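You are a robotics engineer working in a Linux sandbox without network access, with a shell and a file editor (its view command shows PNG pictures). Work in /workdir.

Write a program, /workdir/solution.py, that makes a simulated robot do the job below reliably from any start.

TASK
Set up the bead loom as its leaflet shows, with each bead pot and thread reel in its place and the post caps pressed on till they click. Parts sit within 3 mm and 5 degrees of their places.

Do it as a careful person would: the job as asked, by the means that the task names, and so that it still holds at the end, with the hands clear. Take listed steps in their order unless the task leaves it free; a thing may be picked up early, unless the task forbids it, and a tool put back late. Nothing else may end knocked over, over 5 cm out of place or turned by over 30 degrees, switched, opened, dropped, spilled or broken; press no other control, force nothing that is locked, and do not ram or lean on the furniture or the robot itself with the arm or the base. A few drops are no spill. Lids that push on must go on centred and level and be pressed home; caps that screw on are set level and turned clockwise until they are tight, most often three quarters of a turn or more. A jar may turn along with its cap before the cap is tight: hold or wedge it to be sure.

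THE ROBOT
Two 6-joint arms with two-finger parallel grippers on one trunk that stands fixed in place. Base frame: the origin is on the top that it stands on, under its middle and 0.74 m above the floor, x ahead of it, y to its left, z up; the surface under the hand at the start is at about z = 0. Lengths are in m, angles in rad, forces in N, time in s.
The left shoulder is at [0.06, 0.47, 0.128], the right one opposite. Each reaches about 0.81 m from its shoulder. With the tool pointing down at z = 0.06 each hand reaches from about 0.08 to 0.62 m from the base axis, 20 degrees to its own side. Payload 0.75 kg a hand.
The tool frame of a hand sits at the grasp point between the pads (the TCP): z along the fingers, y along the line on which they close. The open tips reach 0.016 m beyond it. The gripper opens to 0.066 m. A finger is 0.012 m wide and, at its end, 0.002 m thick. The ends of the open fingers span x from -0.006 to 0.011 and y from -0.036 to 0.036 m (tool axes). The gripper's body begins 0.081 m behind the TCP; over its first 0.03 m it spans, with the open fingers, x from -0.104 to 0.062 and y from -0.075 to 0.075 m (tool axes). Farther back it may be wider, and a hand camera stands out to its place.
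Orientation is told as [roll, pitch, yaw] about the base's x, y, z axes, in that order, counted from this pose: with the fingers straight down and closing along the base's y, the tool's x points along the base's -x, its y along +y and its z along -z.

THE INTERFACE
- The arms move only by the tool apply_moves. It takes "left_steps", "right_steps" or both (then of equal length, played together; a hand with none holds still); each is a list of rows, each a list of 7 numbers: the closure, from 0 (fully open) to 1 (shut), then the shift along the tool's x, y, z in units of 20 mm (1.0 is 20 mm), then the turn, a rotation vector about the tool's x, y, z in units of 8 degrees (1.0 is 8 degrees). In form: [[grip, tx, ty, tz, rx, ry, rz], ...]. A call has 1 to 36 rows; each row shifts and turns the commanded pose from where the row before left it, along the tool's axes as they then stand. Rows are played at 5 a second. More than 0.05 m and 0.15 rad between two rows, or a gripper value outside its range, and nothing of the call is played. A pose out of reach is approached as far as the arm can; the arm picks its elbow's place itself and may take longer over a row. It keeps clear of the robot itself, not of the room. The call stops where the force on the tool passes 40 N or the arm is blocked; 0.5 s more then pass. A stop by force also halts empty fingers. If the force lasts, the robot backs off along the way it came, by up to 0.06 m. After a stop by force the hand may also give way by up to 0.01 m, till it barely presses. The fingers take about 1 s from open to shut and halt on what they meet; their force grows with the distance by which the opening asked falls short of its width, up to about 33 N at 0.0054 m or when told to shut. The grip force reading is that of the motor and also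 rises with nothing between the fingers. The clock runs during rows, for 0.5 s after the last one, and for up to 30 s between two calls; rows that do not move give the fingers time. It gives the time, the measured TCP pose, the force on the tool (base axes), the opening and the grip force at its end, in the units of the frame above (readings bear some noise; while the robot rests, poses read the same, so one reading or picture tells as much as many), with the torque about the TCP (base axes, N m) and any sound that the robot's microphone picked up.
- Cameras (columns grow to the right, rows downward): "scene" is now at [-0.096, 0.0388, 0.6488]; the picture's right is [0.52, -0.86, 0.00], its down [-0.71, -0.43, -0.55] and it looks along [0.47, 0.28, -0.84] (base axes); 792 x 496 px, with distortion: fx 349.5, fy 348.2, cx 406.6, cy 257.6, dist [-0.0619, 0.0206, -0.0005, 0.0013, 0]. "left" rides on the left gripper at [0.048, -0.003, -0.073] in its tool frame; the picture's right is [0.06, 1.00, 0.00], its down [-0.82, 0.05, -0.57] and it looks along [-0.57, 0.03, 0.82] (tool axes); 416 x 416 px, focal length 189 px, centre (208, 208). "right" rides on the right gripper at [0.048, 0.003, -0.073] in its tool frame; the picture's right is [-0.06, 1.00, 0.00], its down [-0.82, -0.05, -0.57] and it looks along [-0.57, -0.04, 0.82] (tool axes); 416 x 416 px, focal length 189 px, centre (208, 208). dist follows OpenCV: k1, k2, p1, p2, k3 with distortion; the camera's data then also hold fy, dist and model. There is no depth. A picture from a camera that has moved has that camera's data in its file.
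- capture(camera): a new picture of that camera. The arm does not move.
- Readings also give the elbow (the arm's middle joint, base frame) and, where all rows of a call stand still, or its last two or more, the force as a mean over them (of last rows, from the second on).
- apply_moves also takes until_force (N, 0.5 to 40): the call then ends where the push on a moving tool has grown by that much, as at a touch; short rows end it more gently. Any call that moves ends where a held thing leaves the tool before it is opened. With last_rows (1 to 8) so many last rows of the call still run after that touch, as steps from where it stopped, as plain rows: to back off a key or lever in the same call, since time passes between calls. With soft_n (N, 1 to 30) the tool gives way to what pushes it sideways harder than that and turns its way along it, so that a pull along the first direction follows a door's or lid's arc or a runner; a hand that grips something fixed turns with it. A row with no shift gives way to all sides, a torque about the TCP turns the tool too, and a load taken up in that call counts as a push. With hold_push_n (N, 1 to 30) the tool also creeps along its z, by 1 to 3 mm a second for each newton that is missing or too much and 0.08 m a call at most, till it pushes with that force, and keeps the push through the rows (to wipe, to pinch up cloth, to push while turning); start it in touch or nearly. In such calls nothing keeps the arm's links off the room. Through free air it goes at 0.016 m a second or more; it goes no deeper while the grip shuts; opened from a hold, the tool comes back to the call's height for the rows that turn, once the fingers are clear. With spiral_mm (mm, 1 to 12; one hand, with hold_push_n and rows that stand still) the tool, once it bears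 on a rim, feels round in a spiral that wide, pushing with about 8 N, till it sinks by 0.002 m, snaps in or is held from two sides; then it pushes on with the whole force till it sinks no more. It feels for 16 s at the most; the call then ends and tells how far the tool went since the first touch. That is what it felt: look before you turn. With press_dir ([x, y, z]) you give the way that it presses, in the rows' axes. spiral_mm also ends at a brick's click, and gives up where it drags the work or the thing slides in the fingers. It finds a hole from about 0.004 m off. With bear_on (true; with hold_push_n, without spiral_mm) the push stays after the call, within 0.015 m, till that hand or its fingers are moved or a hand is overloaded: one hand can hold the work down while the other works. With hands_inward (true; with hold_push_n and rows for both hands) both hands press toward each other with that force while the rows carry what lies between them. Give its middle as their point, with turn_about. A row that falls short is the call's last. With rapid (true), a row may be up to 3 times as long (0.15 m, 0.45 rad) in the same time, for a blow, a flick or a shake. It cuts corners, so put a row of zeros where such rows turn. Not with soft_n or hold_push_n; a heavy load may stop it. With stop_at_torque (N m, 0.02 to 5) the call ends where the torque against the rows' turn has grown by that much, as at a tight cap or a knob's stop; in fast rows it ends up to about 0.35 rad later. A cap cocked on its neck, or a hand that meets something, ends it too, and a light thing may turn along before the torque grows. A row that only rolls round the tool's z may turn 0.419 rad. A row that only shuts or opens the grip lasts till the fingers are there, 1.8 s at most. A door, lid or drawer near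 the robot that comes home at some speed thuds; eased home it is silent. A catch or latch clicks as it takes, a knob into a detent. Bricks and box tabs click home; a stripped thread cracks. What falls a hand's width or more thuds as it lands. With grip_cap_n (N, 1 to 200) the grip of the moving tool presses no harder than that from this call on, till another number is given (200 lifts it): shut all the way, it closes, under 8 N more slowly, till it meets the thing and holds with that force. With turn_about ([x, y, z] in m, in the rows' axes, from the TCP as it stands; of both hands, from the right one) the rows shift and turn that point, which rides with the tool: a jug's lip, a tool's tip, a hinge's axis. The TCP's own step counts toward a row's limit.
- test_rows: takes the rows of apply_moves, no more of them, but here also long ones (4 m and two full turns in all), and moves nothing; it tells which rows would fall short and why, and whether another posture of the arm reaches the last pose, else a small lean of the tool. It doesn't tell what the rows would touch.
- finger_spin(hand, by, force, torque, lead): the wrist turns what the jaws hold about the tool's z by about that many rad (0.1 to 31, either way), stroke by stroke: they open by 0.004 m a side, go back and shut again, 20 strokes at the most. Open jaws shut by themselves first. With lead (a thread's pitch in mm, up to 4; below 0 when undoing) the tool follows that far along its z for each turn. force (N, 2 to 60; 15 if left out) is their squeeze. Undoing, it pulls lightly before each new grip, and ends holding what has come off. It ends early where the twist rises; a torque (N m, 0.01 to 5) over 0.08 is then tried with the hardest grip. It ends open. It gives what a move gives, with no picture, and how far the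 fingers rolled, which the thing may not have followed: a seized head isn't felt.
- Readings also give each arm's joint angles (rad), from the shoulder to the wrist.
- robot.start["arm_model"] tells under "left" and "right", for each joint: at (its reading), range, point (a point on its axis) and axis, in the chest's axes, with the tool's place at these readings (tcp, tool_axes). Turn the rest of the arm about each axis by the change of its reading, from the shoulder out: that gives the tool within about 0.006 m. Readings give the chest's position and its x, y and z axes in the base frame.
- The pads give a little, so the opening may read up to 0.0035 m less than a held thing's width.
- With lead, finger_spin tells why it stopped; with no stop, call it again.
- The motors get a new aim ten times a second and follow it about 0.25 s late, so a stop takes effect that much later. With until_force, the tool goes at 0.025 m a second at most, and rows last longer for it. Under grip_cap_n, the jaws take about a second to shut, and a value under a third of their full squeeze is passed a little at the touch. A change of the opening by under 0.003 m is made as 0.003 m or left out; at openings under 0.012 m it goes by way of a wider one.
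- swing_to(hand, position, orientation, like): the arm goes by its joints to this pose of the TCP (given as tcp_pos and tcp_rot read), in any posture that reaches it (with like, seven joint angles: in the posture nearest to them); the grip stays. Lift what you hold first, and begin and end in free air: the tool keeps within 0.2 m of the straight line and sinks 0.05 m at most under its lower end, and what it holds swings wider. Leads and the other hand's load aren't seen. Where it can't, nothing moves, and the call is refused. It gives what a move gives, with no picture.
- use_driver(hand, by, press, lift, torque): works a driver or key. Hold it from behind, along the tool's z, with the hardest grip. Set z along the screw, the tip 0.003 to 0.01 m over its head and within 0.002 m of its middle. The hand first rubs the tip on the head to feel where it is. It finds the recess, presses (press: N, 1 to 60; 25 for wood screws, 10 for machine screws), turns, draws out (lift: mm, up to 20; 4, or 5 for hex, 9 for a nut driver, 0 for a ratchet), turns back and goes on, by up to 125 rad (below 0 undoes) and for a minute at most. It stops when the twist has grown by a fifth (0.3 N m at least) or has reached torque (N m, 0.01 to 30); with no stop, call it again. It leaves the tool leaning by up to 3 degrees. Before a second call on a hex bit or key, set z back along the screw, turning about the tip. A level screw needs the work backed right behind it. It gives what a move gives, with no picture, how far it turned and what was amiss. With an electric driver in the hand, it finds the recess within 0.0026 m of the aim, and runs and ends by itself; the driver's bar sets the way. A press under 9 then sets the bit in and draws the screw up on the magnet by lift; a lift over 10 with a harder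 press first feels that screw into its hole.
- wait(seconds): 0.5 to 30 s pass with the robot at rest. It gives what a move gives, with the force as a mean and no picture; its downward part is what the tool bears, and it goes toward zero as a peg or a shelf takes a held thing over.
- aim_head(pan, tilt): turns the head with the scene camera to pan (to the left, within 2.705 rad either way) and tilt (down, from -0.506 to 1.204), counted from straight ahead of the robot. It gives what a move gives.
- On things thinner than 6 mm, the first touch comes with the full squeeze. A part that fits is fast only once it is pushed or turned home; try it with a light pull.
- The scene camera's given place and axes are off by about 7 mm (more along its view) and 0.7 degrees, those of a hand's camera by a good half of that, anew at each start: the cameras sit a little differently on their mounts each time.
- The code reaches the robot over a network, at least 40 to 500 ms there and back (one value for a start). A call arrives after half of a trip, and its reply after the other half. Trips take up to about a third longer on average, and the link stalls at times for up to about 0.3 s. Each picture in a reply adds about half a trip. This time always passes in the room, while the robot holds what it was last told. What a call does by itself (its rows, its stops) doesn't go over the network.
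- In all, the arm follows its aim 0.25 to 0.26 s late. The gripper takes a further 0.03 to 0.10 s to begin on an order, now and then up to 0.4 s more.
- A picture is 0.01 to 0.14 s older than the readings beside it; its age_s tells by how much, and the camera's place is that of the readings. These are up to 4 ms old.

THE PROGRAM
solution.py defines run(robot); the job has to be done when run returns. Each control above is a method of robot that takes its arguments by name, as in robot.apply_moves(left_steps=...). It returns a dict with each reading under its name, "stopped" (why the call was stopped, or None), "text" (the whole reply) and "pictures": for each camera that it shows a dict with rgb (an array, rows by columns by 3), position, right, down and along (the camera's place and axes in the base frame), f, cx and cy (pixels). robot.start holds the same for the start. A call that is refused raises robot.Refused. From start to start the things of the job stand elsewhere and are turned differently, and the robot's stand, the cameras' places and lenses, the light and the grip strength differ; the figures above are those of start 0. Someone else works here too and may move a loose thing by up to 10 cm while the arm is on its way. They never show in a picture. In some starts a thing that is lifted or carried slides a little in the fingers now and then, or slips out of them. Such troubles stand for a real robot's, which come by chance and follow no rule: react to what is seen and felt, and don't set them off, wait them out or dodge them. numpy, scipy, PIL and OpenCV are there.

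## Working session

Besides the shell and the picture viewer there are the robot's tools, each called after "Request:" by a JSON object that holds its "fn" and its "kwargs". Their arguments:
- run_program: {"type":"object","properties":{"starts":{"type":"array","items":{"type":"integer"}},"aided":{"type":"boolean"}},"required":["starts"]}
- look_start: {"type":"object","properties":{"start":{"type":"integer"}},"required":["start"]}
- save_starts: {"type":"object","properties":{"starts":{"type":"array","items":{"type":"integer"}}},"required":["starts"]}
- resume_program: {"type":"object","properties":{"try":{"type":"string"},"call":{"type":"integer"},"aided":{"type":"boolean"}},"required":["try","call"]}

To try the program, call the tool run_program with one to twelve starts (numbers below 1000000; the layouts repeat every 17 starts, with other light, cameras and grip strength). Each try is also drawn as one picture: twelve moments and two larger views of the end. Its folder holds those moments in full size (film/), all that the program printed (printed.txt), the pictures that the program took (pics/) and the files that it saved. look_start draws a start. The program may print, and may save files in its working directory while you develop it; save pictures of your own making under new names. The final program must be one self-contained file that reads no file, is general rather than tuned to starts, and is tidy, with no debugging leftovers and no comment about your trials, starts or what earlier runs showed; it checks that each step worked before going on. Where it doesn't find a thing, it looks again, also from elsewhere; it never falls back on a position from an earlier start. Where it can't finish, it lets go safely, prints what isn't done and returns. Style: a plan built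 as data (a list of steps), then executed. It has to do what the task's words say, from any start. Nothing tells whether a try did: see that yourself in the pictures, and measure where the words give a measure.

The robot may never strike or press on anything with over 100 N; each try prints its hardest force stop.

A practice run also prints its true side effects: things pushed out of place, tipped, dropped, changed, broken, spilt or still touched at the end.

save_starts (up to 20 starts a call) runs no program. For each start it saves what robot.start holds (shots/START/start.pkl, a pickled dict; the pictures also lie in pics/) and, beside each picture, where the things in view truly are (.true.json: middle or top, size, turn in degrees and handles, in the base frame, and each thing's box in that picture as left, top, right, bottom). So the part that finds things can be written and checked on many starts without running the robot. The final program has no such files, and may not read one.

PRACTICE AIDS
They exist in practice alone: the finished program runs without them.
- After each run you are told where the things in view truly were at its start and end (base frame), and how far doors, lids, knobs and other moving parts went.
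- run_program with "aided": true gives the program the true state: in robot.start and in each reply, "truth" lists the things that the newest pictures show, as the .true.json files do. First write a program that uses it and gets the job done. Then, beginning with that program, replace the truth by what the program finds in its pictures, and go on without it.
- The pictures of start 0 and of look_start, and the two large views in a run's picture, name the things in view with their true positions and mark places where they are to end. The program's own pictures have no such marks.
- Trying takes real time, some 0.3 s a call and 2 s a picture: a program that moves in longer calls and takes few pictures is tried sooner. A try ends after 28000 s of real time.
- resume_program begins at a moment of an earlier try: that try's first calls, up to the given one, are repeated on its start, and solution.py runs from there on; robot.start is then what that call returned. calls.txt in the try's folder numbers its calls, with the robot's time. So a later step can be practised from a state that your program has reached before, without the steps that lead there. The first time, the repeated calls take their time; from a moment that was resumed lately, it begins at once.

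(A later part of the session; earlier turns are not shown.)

```bash
cd /workdir; cat dev/x_caps.py
```

```text
_full_run=run
def _cap(arm):
    T=[t for t in _LOG['now'] or [] if 'cap' in t['name'] and t['centre'][2]>0.05]
    return T[0] if T else None
def _trials(self,hold,step):
    bench, arm, load, depth = self.bench, hold.arm, self.bench.load, step.depth * MM
    like = inverse(bench.goal(step)) @ hold.part
    rng=np.random.default_rng(_START)
    def tool(height,d=np.zeros(3)): return shifted(bench.goal(step) @ like @ load.tool(), height * UP+d)
    def error(): return difference(load.body(arm.pose).pose, bench.goal(step) @ like)
    def tr():
        c=_cap(arm); P=[t for t in _LOG['now'] or [] if 'post' in t['name'] and 'cap' not in t['name'] and t['centre'][2]>0.045]
        if not c or not P: return 'none'
        d=(np.array(c['centre'])-P[0]['centre']); R=upright(0,0,0,yaw_of(arm.pose))[:3,:3]
        return 'T %s h %.0f postz %.0f'%(mm(np.r_[(R.T@d)[:2],c['centre'][2]-0.083]),1000*(c['foot_top_z'][1]-c['foot_top_z'][0]),1000*P[0]['centre'][2])
    self.travel(arm, tool(0.05))
    for n in range(16):
        s='ABCD'[(n+_START)%4]; a=rng.uniform(0,6.28); d=rng.uniform(0.0005,0.0028)*np.array([np.cos(a),np.sin(a),0])
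        self.check_load(arm); self.check_loom(arm)
        if arm.margin(tool(0))<-0.02: break
        arm.anchor()
        arm.follow((tool(depth + 0.03,d), 0.015))
        arm.creep(tool(depth + 0.019,d), tool(depth + 0.009,d))
        self.check_loom(arm)
        arm.creep(tool(depth + 0.005,d), tool(depth + 0.002,d))
        R=upright(0,0,0,yaw_of(arm.pose))[:3,:3]
        e0,t0,c0=mm(R.T@error()[:3]),tr(),_LOG['robot'].clock
        def ring(k,r): return r*np.array([np.cos(k*np.pi/4),np.sin(k*np.pi/4),0])
        if s=='A': arm.follow((nudged(tool(0.0025,d), arm.bias), 0.002),may_stop=True)
        if s=='B': arm.press(6,-UP,spiral_mm=4)
        if s=='C': arm.follow(*[(nudged(tool(h,d+ring(k,0.003*(k<19))), arm.bias), 0.01) for k,h in enumerate(np.r_[np.linspace(0.009,0.003,16),[0.0025]*4])],may_stop=True)
        if s=='D':
            base=arm.aim
            arm._play([base]*3+[shifted(base,ring(k,0.0035*(k<19))) for k in range(20)],may_stop=True,hold_push_n=3,press_dir=[float(v) for v in arm.pose[:3,:3].T@-UP]); arm._lose_aim()
        log('TRIAL',s,'lean %.0f'%np.degrees(load.lean),'est',e0,t0,'->',mm(R.T@error()[:3]),tr(),'F',arm.force,'dt %.0f'%(_LOG['robot'].clock-c0),arm.sounds,[v[:150] for k,v in arm.reply.items() if isinstance(v,str) and k not in('text',) and 'went' in k+v])
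        if arm.sounds: break
        bench.calibration.loosen("loom", [0.002, 0.002, 0.01])
        arm.follow((shifted(arm.pose, 0.04 * UP), 0.008))
    raise KeyboardInterrupt
def run(robot):
    global _START
    _START=int(os.getcwd().split('start')[-1])
    if _START%17==0: return _full_run(robot)
    robot=Logged(robot); job=Job(robot,PLAN); watch(job); b=job.bench
    try:
        for arm in b.arms: arm.learn_mount(robot.start["pictures"][arm.side])
        job.prepare()
        caps=[np.array(t['centre']) for t in robot.start['truth'] if 'cap' in t['name']]
        post=PLAN[7+_START%4]; cap=PLAN[13+_START%4]
        job.persist(post,lambda: job.advance(post),lambda: job.is_done(post))
        Job.insert=_trials
        keep=[p for p in b.loose if p.kind.name=='cap' and any(length(p.at-c)<0.02 for c in caps)]
        for p in b.loose:
            if p.kind.name=='cap' and p not in keep and keep: p.kind=Kind('cap',p.kind.size,p.kind.solids)
        b.missing=lambda: []
        for _ in range(8): job.advance(cap)
    except KeyboardInterrupt: pass
    except Exception: log_crash()
    log_end()
```

```bash
cd /workdir; cat src/a_geometry.py src/b_shapes.py; cat src/e_arm.py
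```

```text
import functools
import itertools
import math
from dataclasses import dataclass, field

import cv2
import numpy as np
from scipy.spatial.transform import Rotation

cv2.setNumThreads(1)

MM = 0.001
UP = np.array([0.0, 0.0, 1.0])


# ---------------------------------------------------------------- poses

def turn(vector):
    """Rotation matrix of a rotation vector."""
    return cv2.Rodrigues(np.asarray(vector, float))[0]


def turn_vector(matrix):
    return Rotation.from_matrix(matrix).as_rotvec()


def frame(rotation=None, position=(0, 0, 0)):
    pose = np.eye(4)
    if rotation is not None:
        pose[:3, :3] = rotation
    pose[:3, 3] = position
    return pose


def upright(x, y, z=0.0, yaw=0.0):
    return frame(turn([0, 0, yaw]), (x, y, z))


def inverse(pose):
    return frame(pose[:3, :3].T, -pose[:3, :3].T @ pose[:3, 3])


def carry(pose, points):
    return np.asarray(points) @ pose[:3, :3].T + pose[:3, 3]


def shifted(pose, shift):
    return frame(pose[:3, :3], pose[:3, 3] + shift)


def nudged(pose, step):
    """The pose shifted by step[:3] and turned about its origin by step[3:], both in the outer axes."""
    return frame(turn(step[3:]) @ pose[:3, :3], pose[:3, 3] + step[:3])


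def difference(pose, other):
    """The step that nudges `other` into `pose`."""
    return np.r_[pose[:3, 3] - other[:3, 3], turn_vector(pose[:3, :3] @ other[:3, :3].T)]


def yaw_of(pose):
    return np.arctan2(pose[1, 0], pose[0, 0])


def lean_of(pose):
    return np.arccos(np.clip(pose[2, 2], -1, 1))


def wrapped(angle, period=2 * np.pi):
    return (angle + period / 2) % period - period / 2


def length(vector):
    return float(np.linalg.norm(vector))


def unit(vectors):
    return vectors / np.linalg.norm(vectors, axis=-1, keepdims=True)


# ---------------------------------------------------------------- solids

class Prism:
    """A convex outline drawn out along z (sizes in mm), with convex hollows cut out of it."""

    def __init__(self, outline, bottom, top, paint=None, place=None, hollows=(), top_outline=None):
        outline = np.asarray(outline, float)
        above = outline if top_outline is None else np.asarray(top_outline, float)
        n = len(outline)
        corners = np.vstack([np.c_[outline, np.full(n, bottom)], np.c_[above, np.full(n, top)]]) * MM
        if place is not None:
            corners = carry(place, corners)
        this, after = np.arange(n), (np.arange(n) + 1) % n
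        axis = np.cross(corners[1] - corners[0], corners[2] - corners[1])
        normals = np.vstack([np.cross(corners[after] - corners[this], corners[this + n] - corners[this]), -axis, axis])
        self.normals = normals / np.linalg.norm(normals, axis=1)[:, None]
        self.offsets = (self.normals * corners[np.r_[this, 0, n]]).sum(1)
        self.ends = np.vstack([np.c_[this, after], np.c_[this + n, after + n], np.c_[after, after + n]])
        self.faces = np.vstack([np.c_[this, np.full(n, n)], np.c_[this, np.full(n, n + 1)], np.c_[this, after]])
        self.smooth = np.r_[np.zeros(2 * n, bool), np.full(n, n > 8)]
        self.corners, self.paint, self.hollows = corners, paint, hollows
        self.middle = corners.mean(0)
        self.radius = np.linalg.norm(corners - self.middle, axis=1).max()

    def _span(self, origin, rays):
        slope = rays @ self.normals.T
        slope[np.abs(slope) < 1e-12] = 1e-12
        reach = (self.offsets - self.normals @ origin) / slope
        entry, leave = np.where(slope < 0, reach, -np.inf), np.where(slope > 0, reach, np.inf)
        return entry.max(1), leave.min(1), entry.argmax(1), leave.argmin(1)

    def cast(self, origin, rays):
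        """How far each unit ray goes before it meets the prism, and the normal there."""
        near, far, face, _ = self._span(origin, rays)
        normal = self.normals[face]
        for hollow in self.hollows:
            start, end, _, wall = hollow._span(origin, rays)
            inside = (start <= near + 1e-6) & (near < end)
            near = np.where(inside, end + 2e-6, near)
            normal[inside] = -hollow.normals[wall[inside]]
        return np.where((near < far) & (near > 0), near, np.inf), normal

    def edges(self, eye):
        """End points of the edges that may show from `eye`."""
        found = []
        for prism in (self, *self.hollows):
            facing = (prism.normals @ eye > prism.offsets)[prism.faces]
            shows = facing.any(1) if prism is self else np.ones(len(facing), bool)
            shows &= ~prism.smooth | (facing[:, 0] != facing[:, 1])
            found.append(prism.corners[prism.ends[shows]])
        return np.vstack(found)

    def depth_outside(self, points):
        """A lower bound of each point's distance from the prism; below zero inside it."""
        return (points @ self.normals.T - self.offsets).max(1)


def oblong(width, depth, x=0.0, y=0.0):
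    return np.array([[-1, -1], [1, -1], [1, 1], [-1, 1]]) * [width / 2, depth / 2] + [x, y]


def disc(diameter, x=0.0, y=0.0, sides=28):
    angle = np.arange(sides) * 2 * np.pi / sides
    return np.c_[np.cos(angle), np.sin(angle)] * diameter / 2 + [x, y]


# ---------------------------------------------------------------- the kit

# Each paint's brightness, redness and yellowness against the table's (log units), and how far the last two vary.
PAINTS = {
    "table": (0.0, 0.0, 0.0, 0.04, 0.05), "pine": (0.35, -0.07, -0.01, 0.03, 0.04), "pin": (0.0, -0.09, -0.02, 0.05, 0.06),
    "cherry": (-0.54, 0.31, 0.10, 0.08, 0.08), "mahogany": (-0.42, 0.27, 0.17, 0.07, 0.08),
    "walnut": (-0.66, 0.04, -0.09, 0.07, 0.08), "barrel": (-0.2, 0.24, 0.12, 0.06, 0.07),
    "steel": (0.1, -0.14, -0.19, 0.06, 0.06), "spring": (-0.2, -0.1, -0.18, 0.08, 0.07),
    "lid": (0.38, -0.14, -0.2, 0.07, 0.07), "white": (0.33, -0.13, -0.18, 0.06, 0.07), "paper": (0.35, -0.14, -0.17, 0.06, 0.07),
    "red": (-0.3, 0.55, -0.24, 0.25, 0.11), "blue": (-0.3, -0.42, -0.7, 0.18, 0.25), "yellow": (-0.2, 0.05, 0.8, 0.08, 0.25),
    "black": (-1.1, -0.13, -0.22, 0.06, 0.07), "finger": (-1.15, -0.12, -0.18, 0.06, 0.07),
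}
GLARE = {"red": [(0.2, 0.2, -0.18, 0.1, 0.08)], "blue": [(0.15, -0.26, -0.42, 0.08, 0.08)],
         "white": [(0.45, -0.05, -0.08, 0.04, 0.04)], "lid": [(0.45, -0.05, -0.08, 0.05, 0.05)]}
BOTH = (-1, 1)
ALONG_Y = frame(turn([-np.pi / 2, 0, 0]))
BOARD_TOP = 9.5


@dataclass(eq=False)
class Kind:
    """A kind of thing. Its origin is its middle, its z is up when it stands as in the leaflet; sizes are in mm."""
    name: str
    size: tuple
    solids: list
    round: bool = False
    period: float = np.pi       # the turn about z after which it looks the same

    @property
    def shape(self):
        return self.name.split()[-1]

    @property
    def half(self):
        return np.array(self.size) * MM / 2

    def standing(self, x, y, yaw=0.0, rest=np.eye(3), level=0.0):
        """Its pose on a level surface, rolled by `rest` from upright."""
        return frame(turn([0, 0, yaw]) @ rest, (x, y, level + np.abs(rest[2]) @ self.half))


def post():
    slot = Prism(oblong(9.2, 21.5), 5.3, 32)
    return Kind("post", (25.6, 21.5, 64), [Prism(oblong(25.6, 21.5), -32, 32, "cherry", hollows=[slot])])


def comb():
    solids = [Prism(oblong(21.5, 96), -30, 22, "mahogany"), Prism(disc(6.4, 0, -27, 10), -40.5, 40.5, "spring", ALONG_Y)]
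    for side in BOTH:
        end = oblong(9.4, 5.6, 0, side * 43.3)
        solids += [Prism(end, 22, 29.5, "mahogany"), Prism(end, 29.5, 30, "steel")]
    return Kind("comb", (21.5, 96, 60), solids)


def roller():
    solids = [Prism(disc(20, sides=20), -33.2, 33.2, "barrel", ALONG_Y)]
    for side in BOTH:
        solids.append(Prism(disc(6.8, sides=12), *sorted((side * 33.2, side * 60.2)), "steel", ALONG_Y))
        solids.append(Prism(disc(23.6, sides=12), *sorted((side * 60.2, side * 75)), "walnut", ALONG_Y))
    return Kind("roller", (23, 150, 23), solids)


def pot(paint):
    solids = [Prism(disc(34.5), -14, 7, paint), Prism(disc(36), 7, 14, "lid"), Prism(disc(29), 14, 14.1, paint)]
    return Kind(paint + " pot", (36, 36, 28), solids, True)


def reel(paint):
    core = Prism(disc(18.4, sides=20), -19, 19, "lid", hollows=[Prism(disc(6.9, sides=12), -19, 19)])
    return Kind(paint + " reel", (29, 29, 38), [Prism(disc(29), -15, 15, paint), core], True)


def cap():
    return Kind("cap", (33.5, 29.5, 16), [Prism(oblong(33.5, 29.5), -7.9, 7.9, "walnut")])


def loom():
    """The loom's base: x runs along the board, and the rings are on its -y side."""
    top = BOARD_TOP
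    solids = [Prism(oblong(333.7, 134), -top, top, "pine")]
    for a, b in itertools.product(BOTH, BOTH):
        solids.append(Prism(oblong(11, 11, a * 145, b * 46), top, top + 12.2, "cherry"))
        solids.append(Prism(disc(7.3, a * 102, b * 30, 14), top, top + 11.7, "cherry"))
    solids += [Prism(disc(5.3, a * 35, 36, 12), top, top + 26.7, "pin") for a in BOTH]
    for x in (-56, 0, 56):
        solids.append(Prism(disc(44.7, x, -26), top, top + 6, "walnut", hollows=[Prism(disc(37.7, x, -26), top, top + 6)]))
    return Kind("loom", (334, 134, 2 * top), solids, period=2 * np.pi)


def leaflet():
    """A leaflet on its stand, leaning back along x."""
    wedge = Prism(oblong(174, 440), -126, 126, "paper", top_outline=oblong(2, 440, 86))
    return Kind("leaflet", (174, 440, 252), [wedge], period=2 * np.pi)


def fingers(opening):
    """The two fingers' front halves in the tool frame."""
    def section(side, x0, x1, y0, y1):
        return oblong(x1 - x0, y1 - y0, (x0 + x1) / 2, side * (y0 + y1 + opening / MM) / 2)
    return [Prism(section(side, -22.4, 19, 5.7, 27.3), -41, 15.7, "finger", top_outline=section(side, -2.05, 7.75, 0.1, 1.8))
            for side in BOTH]


KINDS = {kind.name: kind for kind in (post(), comb(), roller(), cap(), pot("red"), pot("white"), pot("blue"),
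                                      reel("black"), reel("yellow"))}
LOOM, LEAFLET, PEG = loom(), leaflet(), Kind("peg", (11, 11, 12.2), [])


# ---------------------------------------------------------------- the robot

SIDES = ("left", "right")
TOOL_DOWN = np.diag([-1.0, 1.0, -1.0])
WIDEST = 0.066
NEAREST_WALL = 0.58     # the y that the room's left wall is taken to have until it has been seen
BIAS_STEP = np.array([0.003, 0.003, 0.004, 0.01, 0.01, 0.01])
ROW_SHIFT, ROW_TURN, ROWS_A_CALL = 0.02, np.radians(8), 36


class Setback(Exception):
    """Something did not go as planned; the step may be tried again."""


def about_y(angle):
    return turn([0, angle, 0])


def about_z(angle):
    return turn([0, 0, angle])


class Chain:
    """An arm's kinematics. Its angles: waist, upper arm (from upright), elbow's bend, forearm roll, wrist pitch, tool roll."""
    WAIST_INWARD, WAIST_OUTWARD = 1.3, 0.6

    def __init__(self, start, side):
        model = start["arm_model"][side]
        points = np.array([*model["point"], model["tcp"]])[[1, 3, 5, 7]]
        self.shoulder = points[0] + start["chest position"]
        self.upper, self.fore, self.hand = np.linalg.norm(np.diff(points, axis=0), axis=1)
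        waist = sorted(np.sign(self.shoulder[1]) * np.array([-self.WAIST_INWARD, self.WAIST_OUTWARD]))
        self.limits = np.array([waist, (-1.2, 1.33), (0.42, 2.75), (-1.4, 1.4), (0.25, 2.1), (-2.93, 2.93)])

    def angles(self, pose):
        x, y, z = pose[:3, 3] - self.hand * pose[:3, 2] - self.shoulder
        cosine = (x * x + y * y + z * z - self.upper ** 2 - self.fore ** 2) / (2 * self.upper * self.fore)
        waist, bend = math.atan2(y, x), math.acos(max(-1.0, min(1.0, cosine)))
        upper = math.atan2(math.hypot(x, y), z) - math.atan2(self.fore * math.sin(bend), self.upper + self.fore * math.cos(bend))
        wrist = (about_z(waist) @ about_y(upper + bend)).T @ pose[:3, :3]
        return np.array([waist, upper, bend, math.atan2(wrist[1, 2], wrist[0, 2]),
                         math.acos(max(-1.0, min(1.0, wrist[2, 2]))), math.atan2(wrist[2, 1], -wrist[2, 0])])

    def joints(self, angles):
        """The places of the shoulder, the elbow and the wrist, and the tool's pose."""
        waist, upper, bend, roll, pitch, spin = angles
        forearm = about_z(waist) @ about_y(upper + bend)
        elbow = self.shoulder + self.upper * (about_z(waist) @ about_y(upper))[:, 2]
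        wrist = elbow + self.fore * forearm[:, 2]
        tool = forearm @ about_z(roll) @ about_y(pitch) @ about_z(spin)
        return self.shoulder, elbow, wrist, frame(tool, wrist + self.hand * tool[:, 2])

    def pose(self, angles):
        return self.joints(angles)[3]

    def leftmost(self, angles):
        """The greatest y that the wrist or the upper arm comes to; the latter runs 0.2 rad behind the line to the elbow."""
        waist, upper, bend = angles[:3]
        corner = self.upper * math.sin(upper - 0.2) * math.sin(waist) + 0.068 * math.cos(waist) + 0.015 * abs(math.sin(waist))
        wrist = (self.upper * math.sin(upper) + self.fore * math.sin(upper + bend)) * math.sin(waist) + 0.05
        return self.shoulder[1] + max(corner, wrist)


class Calibration:
    """A Kalman filter over what the readings leave unknown: joint offsets, flex, camera mounts and the loom's pose."""
    ARM = {"offsets": [0.025] * 5 + [0.05], "mount": [0.004] * 3 + [0.005] * 3, "flex": [0.0007] * 3 + [0.003] * 3}

    def __init__(self):
        spreads = {(side, name): spread for side in SIDES for name, spread in self.ARM.items()}
        spreads.update(scene=[0.005, 0.005, 0.01, 0.009, 0.009, 0.009], loom=[0.02, 0.02, 0.05])
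        ends = np.cumsum([len(spread) for spread in spreads.values()])
        self.slots = {name: slice(end - len(spread), end) for (name, spread), end in zip(spreads.items(), ends)}
        self.first = np.concatenate(list(spreads.values())) ** 2
        self.state, self.spread = np.zeros(len(self.first)), np.diag(self.first)

    def __getitem__(self, name):
        return self.state[self.slots[name]]

    @property
    def belief(self):
        return self.state.copy(), self.spread.copy()

    @belief.setter
    def belief(self, belief):
        self.state, self.spread = (part.copy() for part in belief)

    def loom_pose(self):
        return LOOM.standing(*self["loom"])

    def fade(self, name, kept):
        """Keeps only a share of what is known of some unknowns."""
        slot = self.slots[name]
        self.spread[slot] *= kept
        self.spread[:, slot] *= kept
        self.spread[slot, slot] += np.diag(self.first[slot]) * (1 - kept ** 2)
        if name != "loom":
            self.state[slot] *= kept

    def loosen(self, name, spreads):
        """Allows for a change in some unknowns."""
        self.spread[self.slots[name], self.slots[name]] += np.diag(np.square(spreads))

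    def learn(self, view, bodies, others, predict):
        """Takes a view in, and tells how much of the bodies' outline it bears out.

        `predict` gives the camera's pose and that of the first body, which carries the rest."""
        state, (camera, pose) = self.state, predict()
        slopes = []
        for step in np.eye(len(state)) * 1e-5:
            self.state = state + step
            slopes.append(np.r_[difference(predict()[0], camera), difference(predict()[1], pose)] / 1e-5)
        slope = np.array(slopes).T
        prior = slope @ self.spread @ slope.T + np.eye(12) * 1e-10
        riders = [inverse(bodies[0].pose) @ body.pose for body in bodies]

        def model(values):
            return nudged(camera, values[:6]), [nudged(pose, values[6:]) @ rider for rider in riders]
        fit = locate(view, bodies, others, model, prior, trust=0.15)
        gain = self.spread @ slope.T @ np.linalg.inv(prior)
        spread = self.spread - gain @ (prior - fit.spread) @ gain.T
        self.belief = state + gain @ fit.values, (spread + spread.T) / 2
        return fit.support @ fit.seen / max(fit.seen.sum(), 100)


class Arm:
    """Moves one arm and looks through its camera, in true poses as far as the calibration knows them."""

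    def __init__(self, robot, side, calibration):
        self.robot, self.side, self.calibration = robot, side, calibration
        self.chain, self.reply = Chain(robot.start, side), robot.start
        self.aim, self.wish, self.aim_known = self.reading, self.reading, False     # as commanded, and as meant to be read
        self.heading, self.closure = np.zeros(6), 0.0
        self.told_mount = inverse(self.reading) @ View(robot.start["pictures"][side]).told_pose
        self.bias, self.sounds, self.wall = np.zeros(6), [], NEAREST_WALL

    @property
    def reading(self):
        rotation = Rotation.from_euler("xyz", self.reply[self.side + "_tcp_rot"]).as_matrix()
        return frame(rotation @ TOOL_DOWN, self.reply[self.side + "_tcp_pos"])

    @property
    def width(self):
        return self.reply[self.side + "_width"]

    @property
    def force(self):
        return self.reply[self.side + "_contact_force"]

    @property
    def pose(self):
        return self.true_of(self.reading)

    @property
    def target(self):
        return self.true_of(self.wish)

    @property
    def mount(self):
        return nudged(self.told_mount, self.calibration[self.side, "mount"])

    def true_of(self, reading):
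        pose = self.chain.pose(self.chain.angles(reading) + self.calibration[self.side, "offsets"])
        return nudged(pose, self.calibration[self.side, "flex"])

    def reading_for(self, pose):
        angles = self.chain.angles(nudged(pose, -self.calibration[self.side, "flex"]))
        return self.chain.pose(angles - self.calibration[self.side, "offsets"])

    def margin(self, pose):
        """How far the joints stay from their limits at the pose; below zero where it is out of reach."""
        angles, limits = self.chain.angles(pose), self.chain.limits
        read = angles - self.calibration[self.side, "offsets"]
        return min((read - limits[:, 0]).min(), (limits[:, 1] - read).min(), 6 * (self.wall - self.chain.leftmost(angles)))

    def _take(self, reply):
        self.reply = reply
        self.sounds += [str(reply["heard"])] if reply.get("heard") else []
        short = any("out of reach" in name for name in reply)
        if short or reply["stopped"]:
            self._lose_aim()
        return "out of reach" if short else reply["stopped"]

    def _lose_aim(self):
        self.aim, self.wish, self.aim_known = self.reading, self.reading, False

    def _play(self, aims, may_stop=False, **options):
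        rows = []
        for aim in aims:
            start, step = self.aim, difference(aim, self.aim)
            count = int(np.ceil(max(length(step[:3]) / 0.048, length(step[3:]) / 0.145, 1e-6)))
            for number in range(count):
                after = nudged(start, step * (number + 1) / count)
                row, self.aim = inverse(self.aim) @ after, after
                rows.append([float(value) for value in (self.closure, *row[:3, 3] / ROW_SHIFT, *turn_vector(row[:3, :3]) / ROW_TURN)])
            self.calibration.fade((self.side, "flex"), np.exp(-length(step[:3]) / 0.4 - length(step[3:]) / 2.8))
        for first in range(0, len(rows), ROWS_A_CALL):
            trouble = self._take(self.robot.apply_moves(**{self.side + "_steps": rows[first:first + ROWS_A_CALL]}, **options))
            if trouble and not may_stop:
                raise Setback(f"the {self.side} arm stopped: {trouble}")
            if trouble:
                return

    def _aim_for(self, wish):
        """The command that makes up for the shoulder's and the elbow's sag, which is greater when they lift."""
        angles = self.chain.angles(wish)
        self.heading, self.wish = np.clip(self.heading + (angles - self.chain.angles(self.wish)) / 0.003, -1, 1), wish
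        lever, lifting = np.sin(angles[1]), (1 - self.heading) / 2
        return self.chain.pose(angles - [0, 0.002 + 0.007 * lever + (0.025 + 0.009 * lever) * lifting[1], 0.016 * lifting[2] - 0.003, 0, 0, 0])

    def follow(self, *legs, **options):
        """Goes straight from pose to pose; a leg is a pose and the length of its rows."""
        aims = []
        for pose, pace in legs:
            start, step = self.wish, difference(self.reading_for(pose), self.wish)
            count = int(np.ceil(max(length(step[:3]) / pace, length(step[3:]) / 0.14, 1e-6)))
            aims += [self._aim_for(nudged(start, step * (number + 1) / count)) for number in range(count)]
        self._play(aims, **options)

    def creep(self, *stages):
        """Goes slowly through the poses; after each, it aims off by as much as the joints have lagged."""
        for pose in stages:
            self.follow((nudged(pose, self.bias), 0.0035))
            log("  creep", mm(difference(self.pose, pose)), "bias", mm(self.bias))  #D
            if self.pose[2, 3] > pose[2, 3] + 0.007:
                raise Setback(f"the {self.side} hand has come down on something")
            self.bias = self.bias + 0.8 * np.clip(difference(pose, self.pose), -BIAS_STEP, BIAS_STEP)

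    def press(self, newtons, way, rows=6, **options):
        """Pushes along `way` with a held force."""
        self._play([self.aim] * rows, may_stop=True, hold_push_n=newtons,
                   press_dir=[float(value) for value in self.pose[:3, :3].T @ way], **options)
        self._lose_aim()

    def touch(self, way, newtons):
        """Goes along `way` till the push has grown by so much, and gives way again."""
        self._play([shifted(self.aim, way * share) for share in np.linspace(0, 1, 1 + int(np.ceil(length(way) / 0.002)))[1:]],
                   may_stop=True, until_force=newtons)
        self._lose_aim()

    def anchor(self):
        """In free air, gives the arm an absolute command where the last one isn't known."""
        self.bias = np.zeros(6)
        if not self.aim_known:
            self._lose_aim()
            angles = Rotation.from_matrix(self.aim[:3, :3] @ TOOL_DOWN).as_euler("xyz")
            try:
                self.aim_known = True
                self._take(self.robot.swing_to(hand=self.side, position=self.aim[:3, 3].tolist(), orientation=angles.tolist(),
                                               like=list(self.reply[self.side + "_joint angles"])))
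            except self.robot.Refused:
                self.aim_known = False

    def set_opening(self, opening):
        """The opening that the next rows ask for."""
        self.closure = float(np.clip(1 - opening / WIDEST, 0, 1))

    def grip(self, opening):
        self.set_opening(opening)
        self._play([self.aim] * 2)

    def look(self, picture=None):
        """A view from the hand, with the fingers masked, and a function that tells the tool's pose in it."""
        view = View(picture or self.robot.capture(camera=self.side)["pictures"][self.side])
        reading = view.told_pose @ inverse(self.told_mount)
        view.pose = self.mount
        for side, finger in zip(BOTH, fingers(self.width)):
            root = (np.array([[29, 5.5, -48], [29, 65, -48], [29, 5.5, -64], [-26, 7, -54], [-26, 7, -72]]) * MM
                    + [0, self.width / 2, 0]) * [1, side, 1]
            mask = np.zeros_like(view.hidden)
            for corners in (np.vstack([finger.corners, root[3:]]), root):
                cv2.fillConvexPoly(mask, cv2.convexHull(np.int32(view.project(corners))), 1)
            view.hidden |= np.maximum.accumulate(mask[:, ::side], 1)[:, ::side]
        view.hidden = cv2.dilate(view.hidden, np.ones((5, 5), np.uint8))
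        view.pose = self.true_of(reading) @ self.mount
        return view, lambda: self.true_of(reading)

    def learn_mount(self, picture):
        """Finds where the camera sits on the hand from the fingers' outline."""
        view, place = View(picture), upright(0, 0, 1)
        view.hidden[235:] = 1
        hand = Body(Kind("fingers", (0, 0, 0), fingers(self.width)), place)
        before = self.calibration.belief
        if self.calibration.learn(view, [hand], [], lambda: (place @ self.mount, place)) < 0.4:
            self.calibration.belief = before
```

```bash
cd /workdir; cat src/i_job.py
```

```text
# ---------------------------------------------------------------- the job

CORNERS = [(a * 145, b * 46) for a in BOTH for b in BOTH]
PLAN = [
    Step("red pot", (-56, -26, 14), 6),
    Step("white pot", (0, -26, 14), 6),
    Step("blue pot", (56, -26, 14), 6),
    Step("black reel", (-35, 36, 19), 26.7),
    Step("yellow reel", (35, 36, 19), 26.7),
    *[Step("comb", (side * 102, 0, 30), 11.7) for side in BOTH],
    *[Step("post", (x, y, 32), 12.2) for x, y in CORNERS],
    *[Step("roller", (side * 145, 0, 40.7), 26.7) for side in BOTH],
    *[Step("cap", (x, y, 64), 8, clicks=True) for x, y in CORNERS],
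]
MOST_ACTIONS, MOST_SETBACKS = 30, 6       # for one step
HUNTING_SPOTS = [(0.14, 0.05), (0.42, 0.05), (0.2, 0.3), (0.42, 0.36), (0.42, -0.2), (0.2, -0.17)]


class Job:
    def __init__(self, robot, plan):
        self.plan, self.bench = plan, Bench(robot, plan)
        self.planner, self.troubles = Planner(self.bench), (Setback, robot.Refused, np.linalg.LinAlgError)
        self.active, self.clicked, self.ready = None, [], False

    # ------------------------------------------------------------ getting about

    def travel(self, arm, goal):
        if self.active not in (None, arm):
            self.park(self.active)
        self.active = arm
        arm.anchor()
        arm.follow(*((pose, 0.045) for pose in clear_path(arm, goal, self.bench.obstacles(), self.bench.load)))

    def park(self, arm):
        self.travel(arm, frame(TOOL_DOWN, (0.27, arm.chain.shoulder[1], 0.27)))
        self.active = arm if self.bench.load else None

    def withdraw(self):
        """Takes the working hand up and out of the way from wherever it has got to."""
        bench, arm = self.bench, self.active
        if arm:
            if bench.load and arm.width < bench.load.width / 2:
                bench.load = None
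            if not bench.load and arm.closure == 1:
                arm.grip(arm.width + 0.012)
            pose = arm.pose
            arm.follow((shifted(pose, lift_of(bench.load.body(pose))) if bench.load else backed(pose), 0.015), may_stop=True)
            self.park(arm)

    # ------------------------------------------------------------ looking

    def survey(self):
        self.withdraw()
        self.bench.survey()

    def look_at_loom(self, arm):
        """Brings the loom's pose and the load's up to date. Gives the view, if the loom is in it."""
        bench, (view, tool) = self.bench, arm.look()
        seen = bench.learn_loom(view, lambda: tool() @ arm.mount, [bench.load.body(tool())] if bench.load else [])
        if bench.load:
            bench.fit_load(view, tool())
        log_view("loom", view, ([bench.load.body(tool())] if bench.load else []) + bench.assembly(), [], "seen %s %s" % (seen, bench.last_support))  #D
        return view if seen else None

    def check_loom(self, arm):
        if not self.look_at_loom(arm):
            raise Setback("the loom is not where it was")

    def views_of(self, spot, heights, most):
        """Pairs of an arm and a pose that looks at the spot, those of the nearer arm first."""
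        arms = sorted(self.bench.arms, key=lambda arm: length(arm.chain.shoulder - spot) - 0.15 * (arm is self.active))
        return [(arm, pose) for arm in arms for pose in viewpoints(arm, [spot], heights, self.bench.obstacles(), most)][:most]

    def calibrate(self, arm):
        spots = carry(self.bench.calibration.loom_pose(), [(x, 0, 0) for x in (-0.11, 0, 0.11)])
        poses, good = viewpoints(arm, spots, (0.15, 0.2), self.bench.obstacles(), 5), 0
        for pose in poses:
            if good < 3:
                self.travel(arm, pose)
                good += self.look_at_loom(arm) is not None
        if poses and not good:
            raise Setback(f"the {arm.side} hand does not see the loom")

    def hunt(self):
        """Looks through the hands' cameras for the parts that the head has not found."""
        for x, y in HUNTING_SPOTS:
            for arm, pose in self.views_of(np.array([x, y, 0]), [0.19], 1) if self.bench.missing() else ():
                self.travel(arm, pose)
                view, _ = arm.look()
                self.bench.gather(Finder(view, self.bench.assembly()))
                log_survey(self.bench, view, self.bench.missing())  #D

    def prepare(self):
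        """Finds everything, and learns where the hands truly are from how they see the loom."""
        for arm in self.bench.arms:
            self.park(arm)
        self.survey()
        for arm in self.bench.arms:
            self.calibrate(arm)
        self.survey()
        self.hunt()
        self.ready = True

    def unconfirmed(self, steps):
        """Those of the steps whose parts are not seen in their places from any of several viewpoints."""
        bench, seen = self.bench, False
        for arm, pose in self.views_of(np.mean([bench.goal(step)[:3, 3] for step in steps], 0), [0.16], 3):
            self.travel(arm, pose)
            view = self.look_at_loom(arm)
            if view:
                steps, seen = [step for step in steps if not bench.shows_in_place(view, step)], True
            if not steps:
                break
        if not seen:
            raise Setback("the loom is not where it was")
        return steps

    def looks_right(self, step):
        view = self.look_at_loom(self.active)
        return bool(view) and self.bench.shows_in_place(view, step) or not self.unconfirmed([step])

    # ------------------------------------------------------------ taking hold and letting go

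    def hover(self, hold, obstacles):
        """Comes down to just above what is to be held, with the fingers as wide as there is room for."""
        arm, level = hold.arm, hold.tool[2, 3] + hold.grip.depth + 0.02
        if arm.target[2, 3] > level + 0.015:
            arm.set_opening(obstacles.widest_opening(hold.tool, hold.grip.span(hold.roll)))
            arm.follow((backed(hold.tool, level + 0.025), 0.025))
            arm.follow((backed(hold.tool, level), 0.008))

    def close_on(self, hold, obstacles):
        """Lowers the fingers round the thing and shuts them. Gives the grip that they have got."""
        arm, grip, tool = hold.arm, hold.grip, hold.tool
        self.hover(hold, obstacles)
        heights = [grip.depth + 0.007, *(height for height in (0.016, 0.006, 0) if height < grip.depth)]
        arm.creep(*(backed(tool, tool[2, 3] + height) for height in heights))
        slip = carry(inverse(arm.pose), hold.part[:3, 3]) - carry(inverse(tool), hold.part[:3, 3])
        arm.grip(0)
        log("gripped width %.1f off %s" % (arm.width / MM, mm(difference(arm.pose, tool))))  #D
        grip = min((Grip(grip.kind, axis, grip.lean, grip.spot) for axis in GRIPS[grip.kind.shape][0]),
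                   key=lambda grip: abs(grip.width - 0.0005 - arm.width))
        if not -0.0038 < arm.width - grip.width < 0.003:
            raise Setback(f"the fingers have not closed on the {grip.kind.name} as they should")
        return Load(grip.kind, grip.axis, grip.lean, grip.spot, shifted(inverse(grip.tool()), slip * [1, 0, 1]))

    def check_load(self, arm):
        if arm.width < self.bench.load.width / 2:
            raise Setback(f"the {self.bench.load.kind.name} has slipped out of the fingers")

    def let_go(self, arm):
        arm.grip(self.bench.obstacles().widest_opening(arm.pose, arm.width))
        self.bench.load, pose = None, arm.pose
        arm.follow((backed(pose, pose[2, 3] + 0.05), 0.015), (backed(pose), 0.03))

    # ------------------------------------------------------------ actions

    def pick(self, part, hold):
        """Takes the part up, unless it turns out to lie so differently that the move has to be planned anew."""
        bench, arm = self.bench, hold.arm
        arm.set_opening(WIDEST)
        self.travel(arm, backed(hold.tool))
        for shift in () if part.askew else (0.014, 0.005):
            bench.spot(arm, part, shift)
            planned, obstacles = hold, bench.obstacles(part)
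            poses = [pose for pose in like_poses(part.kind, part.pose) if length(difference(pose, planned.part)[3:]) < 0.35]
            hold = best_hold(arm, planned.grip, poses, obstacles, [planned.roll])
            if hold.cost > planned.cost + 3 or length(hold.part[:3, 3] - planned.part[:3, 3]) > 0.025:
                return arm.follow((backed(arm.target), 0.03))
            self.hover(hold, obstacles)
        bench.loose.remove(part)
        bench.load = self.close_on(hold, bench.obstacles())
        bench.load.askew = part.askew
        arm.follow((shifted(hold.tool, lift_of(part)), 0.02))
        self.check_load(arm)

    def stand_on_table(self, hold):
        bench, arm, load = self.bench, hold.arm, self.bench.load
        self.travel(arm, shifted(hold.tool, lift_of(Body(load.kind, hold.part))))
        self.check_load(arm)
        view, tool = arm.look()
        bench.fit_load(view, tool())
        log_view("held", view, [load.body(tool())], [], "")  #D
        if arm.margin(hold.tool) < -0.02:
            return
        arm.follow((shifted(hold.tool, 0.035 * UP), 0.015))
        arm.creep(shifted(hold.tool, 0.02 * UP), shifted(hold.tool, 0.01 * UP))
        arm.follow((nudged(shifted(hold.tool, 0.001 * UP), arm.bias), 0.003))
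        arm.touch(-0.008 * UP, 5)
        log("stood", mm(difference(arm.pose, hold.tool)))  #D
        bench.loose.append(Body(load.kind, load.kind.standing(*load.body(arm.pose).at[:2], yaw_of(hold.part))))
        self.let_go(arm)

    def insert(self, hold, step):
        bench, arm, load, depth = self.bench, hold.arm, self.bench.load, step.depth * MM
        like = inverse(bench.goal(step)) @ hold.part

        def tool(height):
            return shifted(bench.goal(step) @ like @ load.tool(), height * UP)

        def error():
            return difference(load.body(arm.pose).pose, bench.goal(step) @ like)

        def look():
            self.check_load(arm)
            self.check_loom(arm)
            return arm.margin(tool(0)) > -0.02
        self.travel(arm, tool(lift_of(Body(step.kind, hold.part))[2]))
        for _ in range(3):
            if not look():
                return
            arm.anchor()
            arm.follow((tool(depth + 0.035), 0.015))
            arm.creep(tool(depth + 0.019), tool(depth + 0.009))
            look()
            arm.creep(tool(depth + 0.005), tool(depth + 0.0015))
            log("at entry", mm(error()), truth_near(bench.goal(step)))  #D
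            if self.push_in(arm, step, tool, error):
                break
            arm.follow((shifted(arm.pose, (depth + 0.04 - error()[2]) * UP), 0.01))
        else:
            raise Setback(f"the {step.part} does not go in")
        self.let_go(arm)
        log("let go", truth_near(bench.goal(step)))  #D
        bench.done.append(step)
        if not self.looks_right(step) and not step.clicks:
            bench.reopen(step)

    def push_in(self, arm, step, tool, error):
        """Lowers the load into its place, feeling for the way where it stalls. Tells whether it has got there."""
        self.bench.calibration.loosen("loom", [0.0007, 0.0007, 0.004])
        for height in (step.depth * MM - 0.006, -0.002):
            arm.follow((nudged(tool(height), arm.bias), 0.0025), may_stop=True)
            log("entered", mm(error()), arm.force)  #D
            if error()[2] > max(height, 0) + 0.003 or not arm.aim_known:
                arm.press(8, -UP, spiral_mm=3)
                log("spiral", mm(error()), arm.force, [v for k, v in arm.reply.items() if "went" in k])  #D
                self.bench.calibration.loosen("loom", [0.002, 0.002, 0.01])
                if 0.002 < error()[2] < step.depth * MM - 0.003:
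                    arm.touch(-(error()[2] + 0.008) * UP, 6)
                break
        return error()[2] < 0.004

    def press_home(self, step, hold):
        """Presses on the part's top with the shut fingertips till it clicks."""
        bench, arm = self.bench, hold.arm
        like = inverse(bench.goal(step)) @ hold.tool

        def tool(height):
            return shifted(bench.goal(step) @ like, height * UP)
        arm.set_opening(WIDEST)
        self.travel(arm, tool(0.055))
        self.check_loom(arm)
        arm.set_opening(0)
        arm.follow((tool(0.04), 0.008))
        arm.creep(tool(0.024), tool(0.014))
        heard = len(arm.sounds)
        for newtons in (16, 24, 32):
            arm.press(newtons, -UP, rows=8)
            log("pressed", newtons, mm(difference(arm.pose, tool(0))), arm.force, arm.sounds[heard:], truth_near(bench.goal(step)))  #D
            if any("snap" in sound or "click" in sound for sound in arm.sounds[heard:]):
                self.clicked.append(step)
                break
        arm.follow((shifted(arm.pose, 0.02 * UP), 0.01))
        arm.set_opening(WIDEST)
        arm.follow((tool(0.06), 0.015))
        if step not in self.clicked:
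            if not self.looks_right(step):
                bench.reopen(step)
            raise Setback(f"the {step.part} has not clicked")

    def drag_loom(self, drag):
        bench, hold, arm = self.bench, drag.pick, drag.pick.arm
        loom, corner = bench.calibration["loom"].copy(), inverse(bench.calibration.loom_pose()) @ hold.part
        arm.set_opening(WIDEST)
        self.travel(arm, backed(hold.tool))
        self.check_loom(arm)
        hold.part = bench.calibration.loom_pose() @ corner
        self.close_on(hold, bench.obstacles())
        arm.follow(*((drag.tool_after(loom, share), 0.004) for share in np.linspace(0.2, 1, 5)))
        bench.calibration["loom"][:] = drag.loom_after(loom, 1)
        bench.calibration.loosen("loom", [0.006, 0.006, 0.05])
        log("dragged", mm(difference(arm.pose, drag.tool_after(loom, 1))), arm.force)  #D
        self.let_go(arm)
        self.survey()

    # ------------------------------------------------------------ steps

    def is_done(self, step):
        return step in (self.clicked if step.clicks else self.bench.done)

    def choose(self, step):
        """The next action that the step needs, with the hold that it uses."""
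        bench = self.bench
        if step in bench.done:
            hold = self.planner.poke(step)
            return hold, lambda: self.press_home(step, hold)
        if bench.load:
            move = self.planner.next_move(step, self.active)
            log_move(step, move, bench.load)  #D
            return move.put, lambda: self.stand_on_table(move.put) if move.rest else self.insert(move.put, step)
        if not any(part.kind is step.kind for part in bench.loose):
            self.hunt()
        parts = [part for part in bench.loose if part.kind is step.kind]
        if not parts:
            raise Setback(f"no {step.part} is in sight")
        move = self.planner.first_move(step, parts)
        log_move(step, move)  #D
        if isinstance(move, Drag):
            return move.pick, lambda: self.drag_loom(move)
        return move.pick if move.put.arm else move.put, lambda: self.pick(move.part, move.pick)

    def advance(self, step):
        checkpoint(self, step)  #D
        hold, action = self.choose(step)
        if not np.isfinite(hold.cost):
            raise Setback(f"no way was found to bring the {step.part} to its place")
        try:
            action()
        except Setback:
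            self.planner.failed.append(hold)
            raise

    def persist(self, name, action, is_done):
        """Repeats the action till its aim is reached, with a fresh look round after each setback."""
        setbacks, stale = 0, False
        for _ in range(MOST_ACTIONS):
            if is_done() or setbacks == MOST_SETBACKS:
                break
            try:
                if stale:
                    self.survey()
                stale = False
                action()
            except self.troubles as setback:
                print(f"{name}: {setback}")
                log("SETBACK", setback)  #D
                setbacks, stale = setbacks + 1, True
        return is_done()

    def can_begin(self, step):
        """The parts at one end of the loom rest on each other, so each waits for the earlier ones there."""
        return all(self.is_done(other) for other in self.plan[:self.plan.index(step)] if other.place[0] == step.place[0])

    def inspect(self):
        """Looks the whole loom over; what is off its place and bears nothing else becomes a step to do again."""
        bench = self.bench
        groups = [[step for step in bench.done if round(step.place[0] / 150) == third] for third in (-1, 0, 1)]
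        self.amiss = [step for group in groups if group for step in self.unconfirmed(group) if step not in self.clicked]
        for step in self.amiss:
            if not any(other.place[0] == step.place[0] and other.place[2] > step.place[2] for other in bench.done):
                bench.reopen(step)

    def empty_hands(self):
        self.withdraw()
        if self.bench.load:
            self.bench.load.askew = True
            self.advance(self.planner.step_for(self.bench.load.kind))
            self.withdraw()

    def execute(self):
        """Works through the plan, and a second time through whatever is then still open. Gives what isn't done."""
        for arm in self.bench.arms:
            arm.learn_mount(arm.robot.start["pictures"][arm.side])
        if not self.persist("looking round", self.prepare, lambda: self.ready):
            return self.plan
        return self.work()

    def work(self):
        for _ in range(2):
            for step in self.plan:
                if self.can_begin(step) and not self.persist(step, lambda: self.advance(step), lambda: self.is_done(step)):
                    self.persist("letting go", self.empty_hands, lambda: not self.active)
            self.amiss = None
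            self.persist("checking", self.inspect, lambda: self.amiss is not None)
            if all(map(self.is_done, self.plan)):
                break
        return [step for step in self.plan if not self.is_done(step) or step in (self.amiss or ())]


def run(robot):
    robot = Logged(robot)  #D
    job = Job(robot, PLAN)
    watch(job)  #D
    undone = job.execute()
    job.persist("letting go", job.empty_hands, lambda: not job.active)
    print("Not done: " + "; ".join(map(str, undone)) if undone else "The loom is set up.")
    log_end()  #D
```

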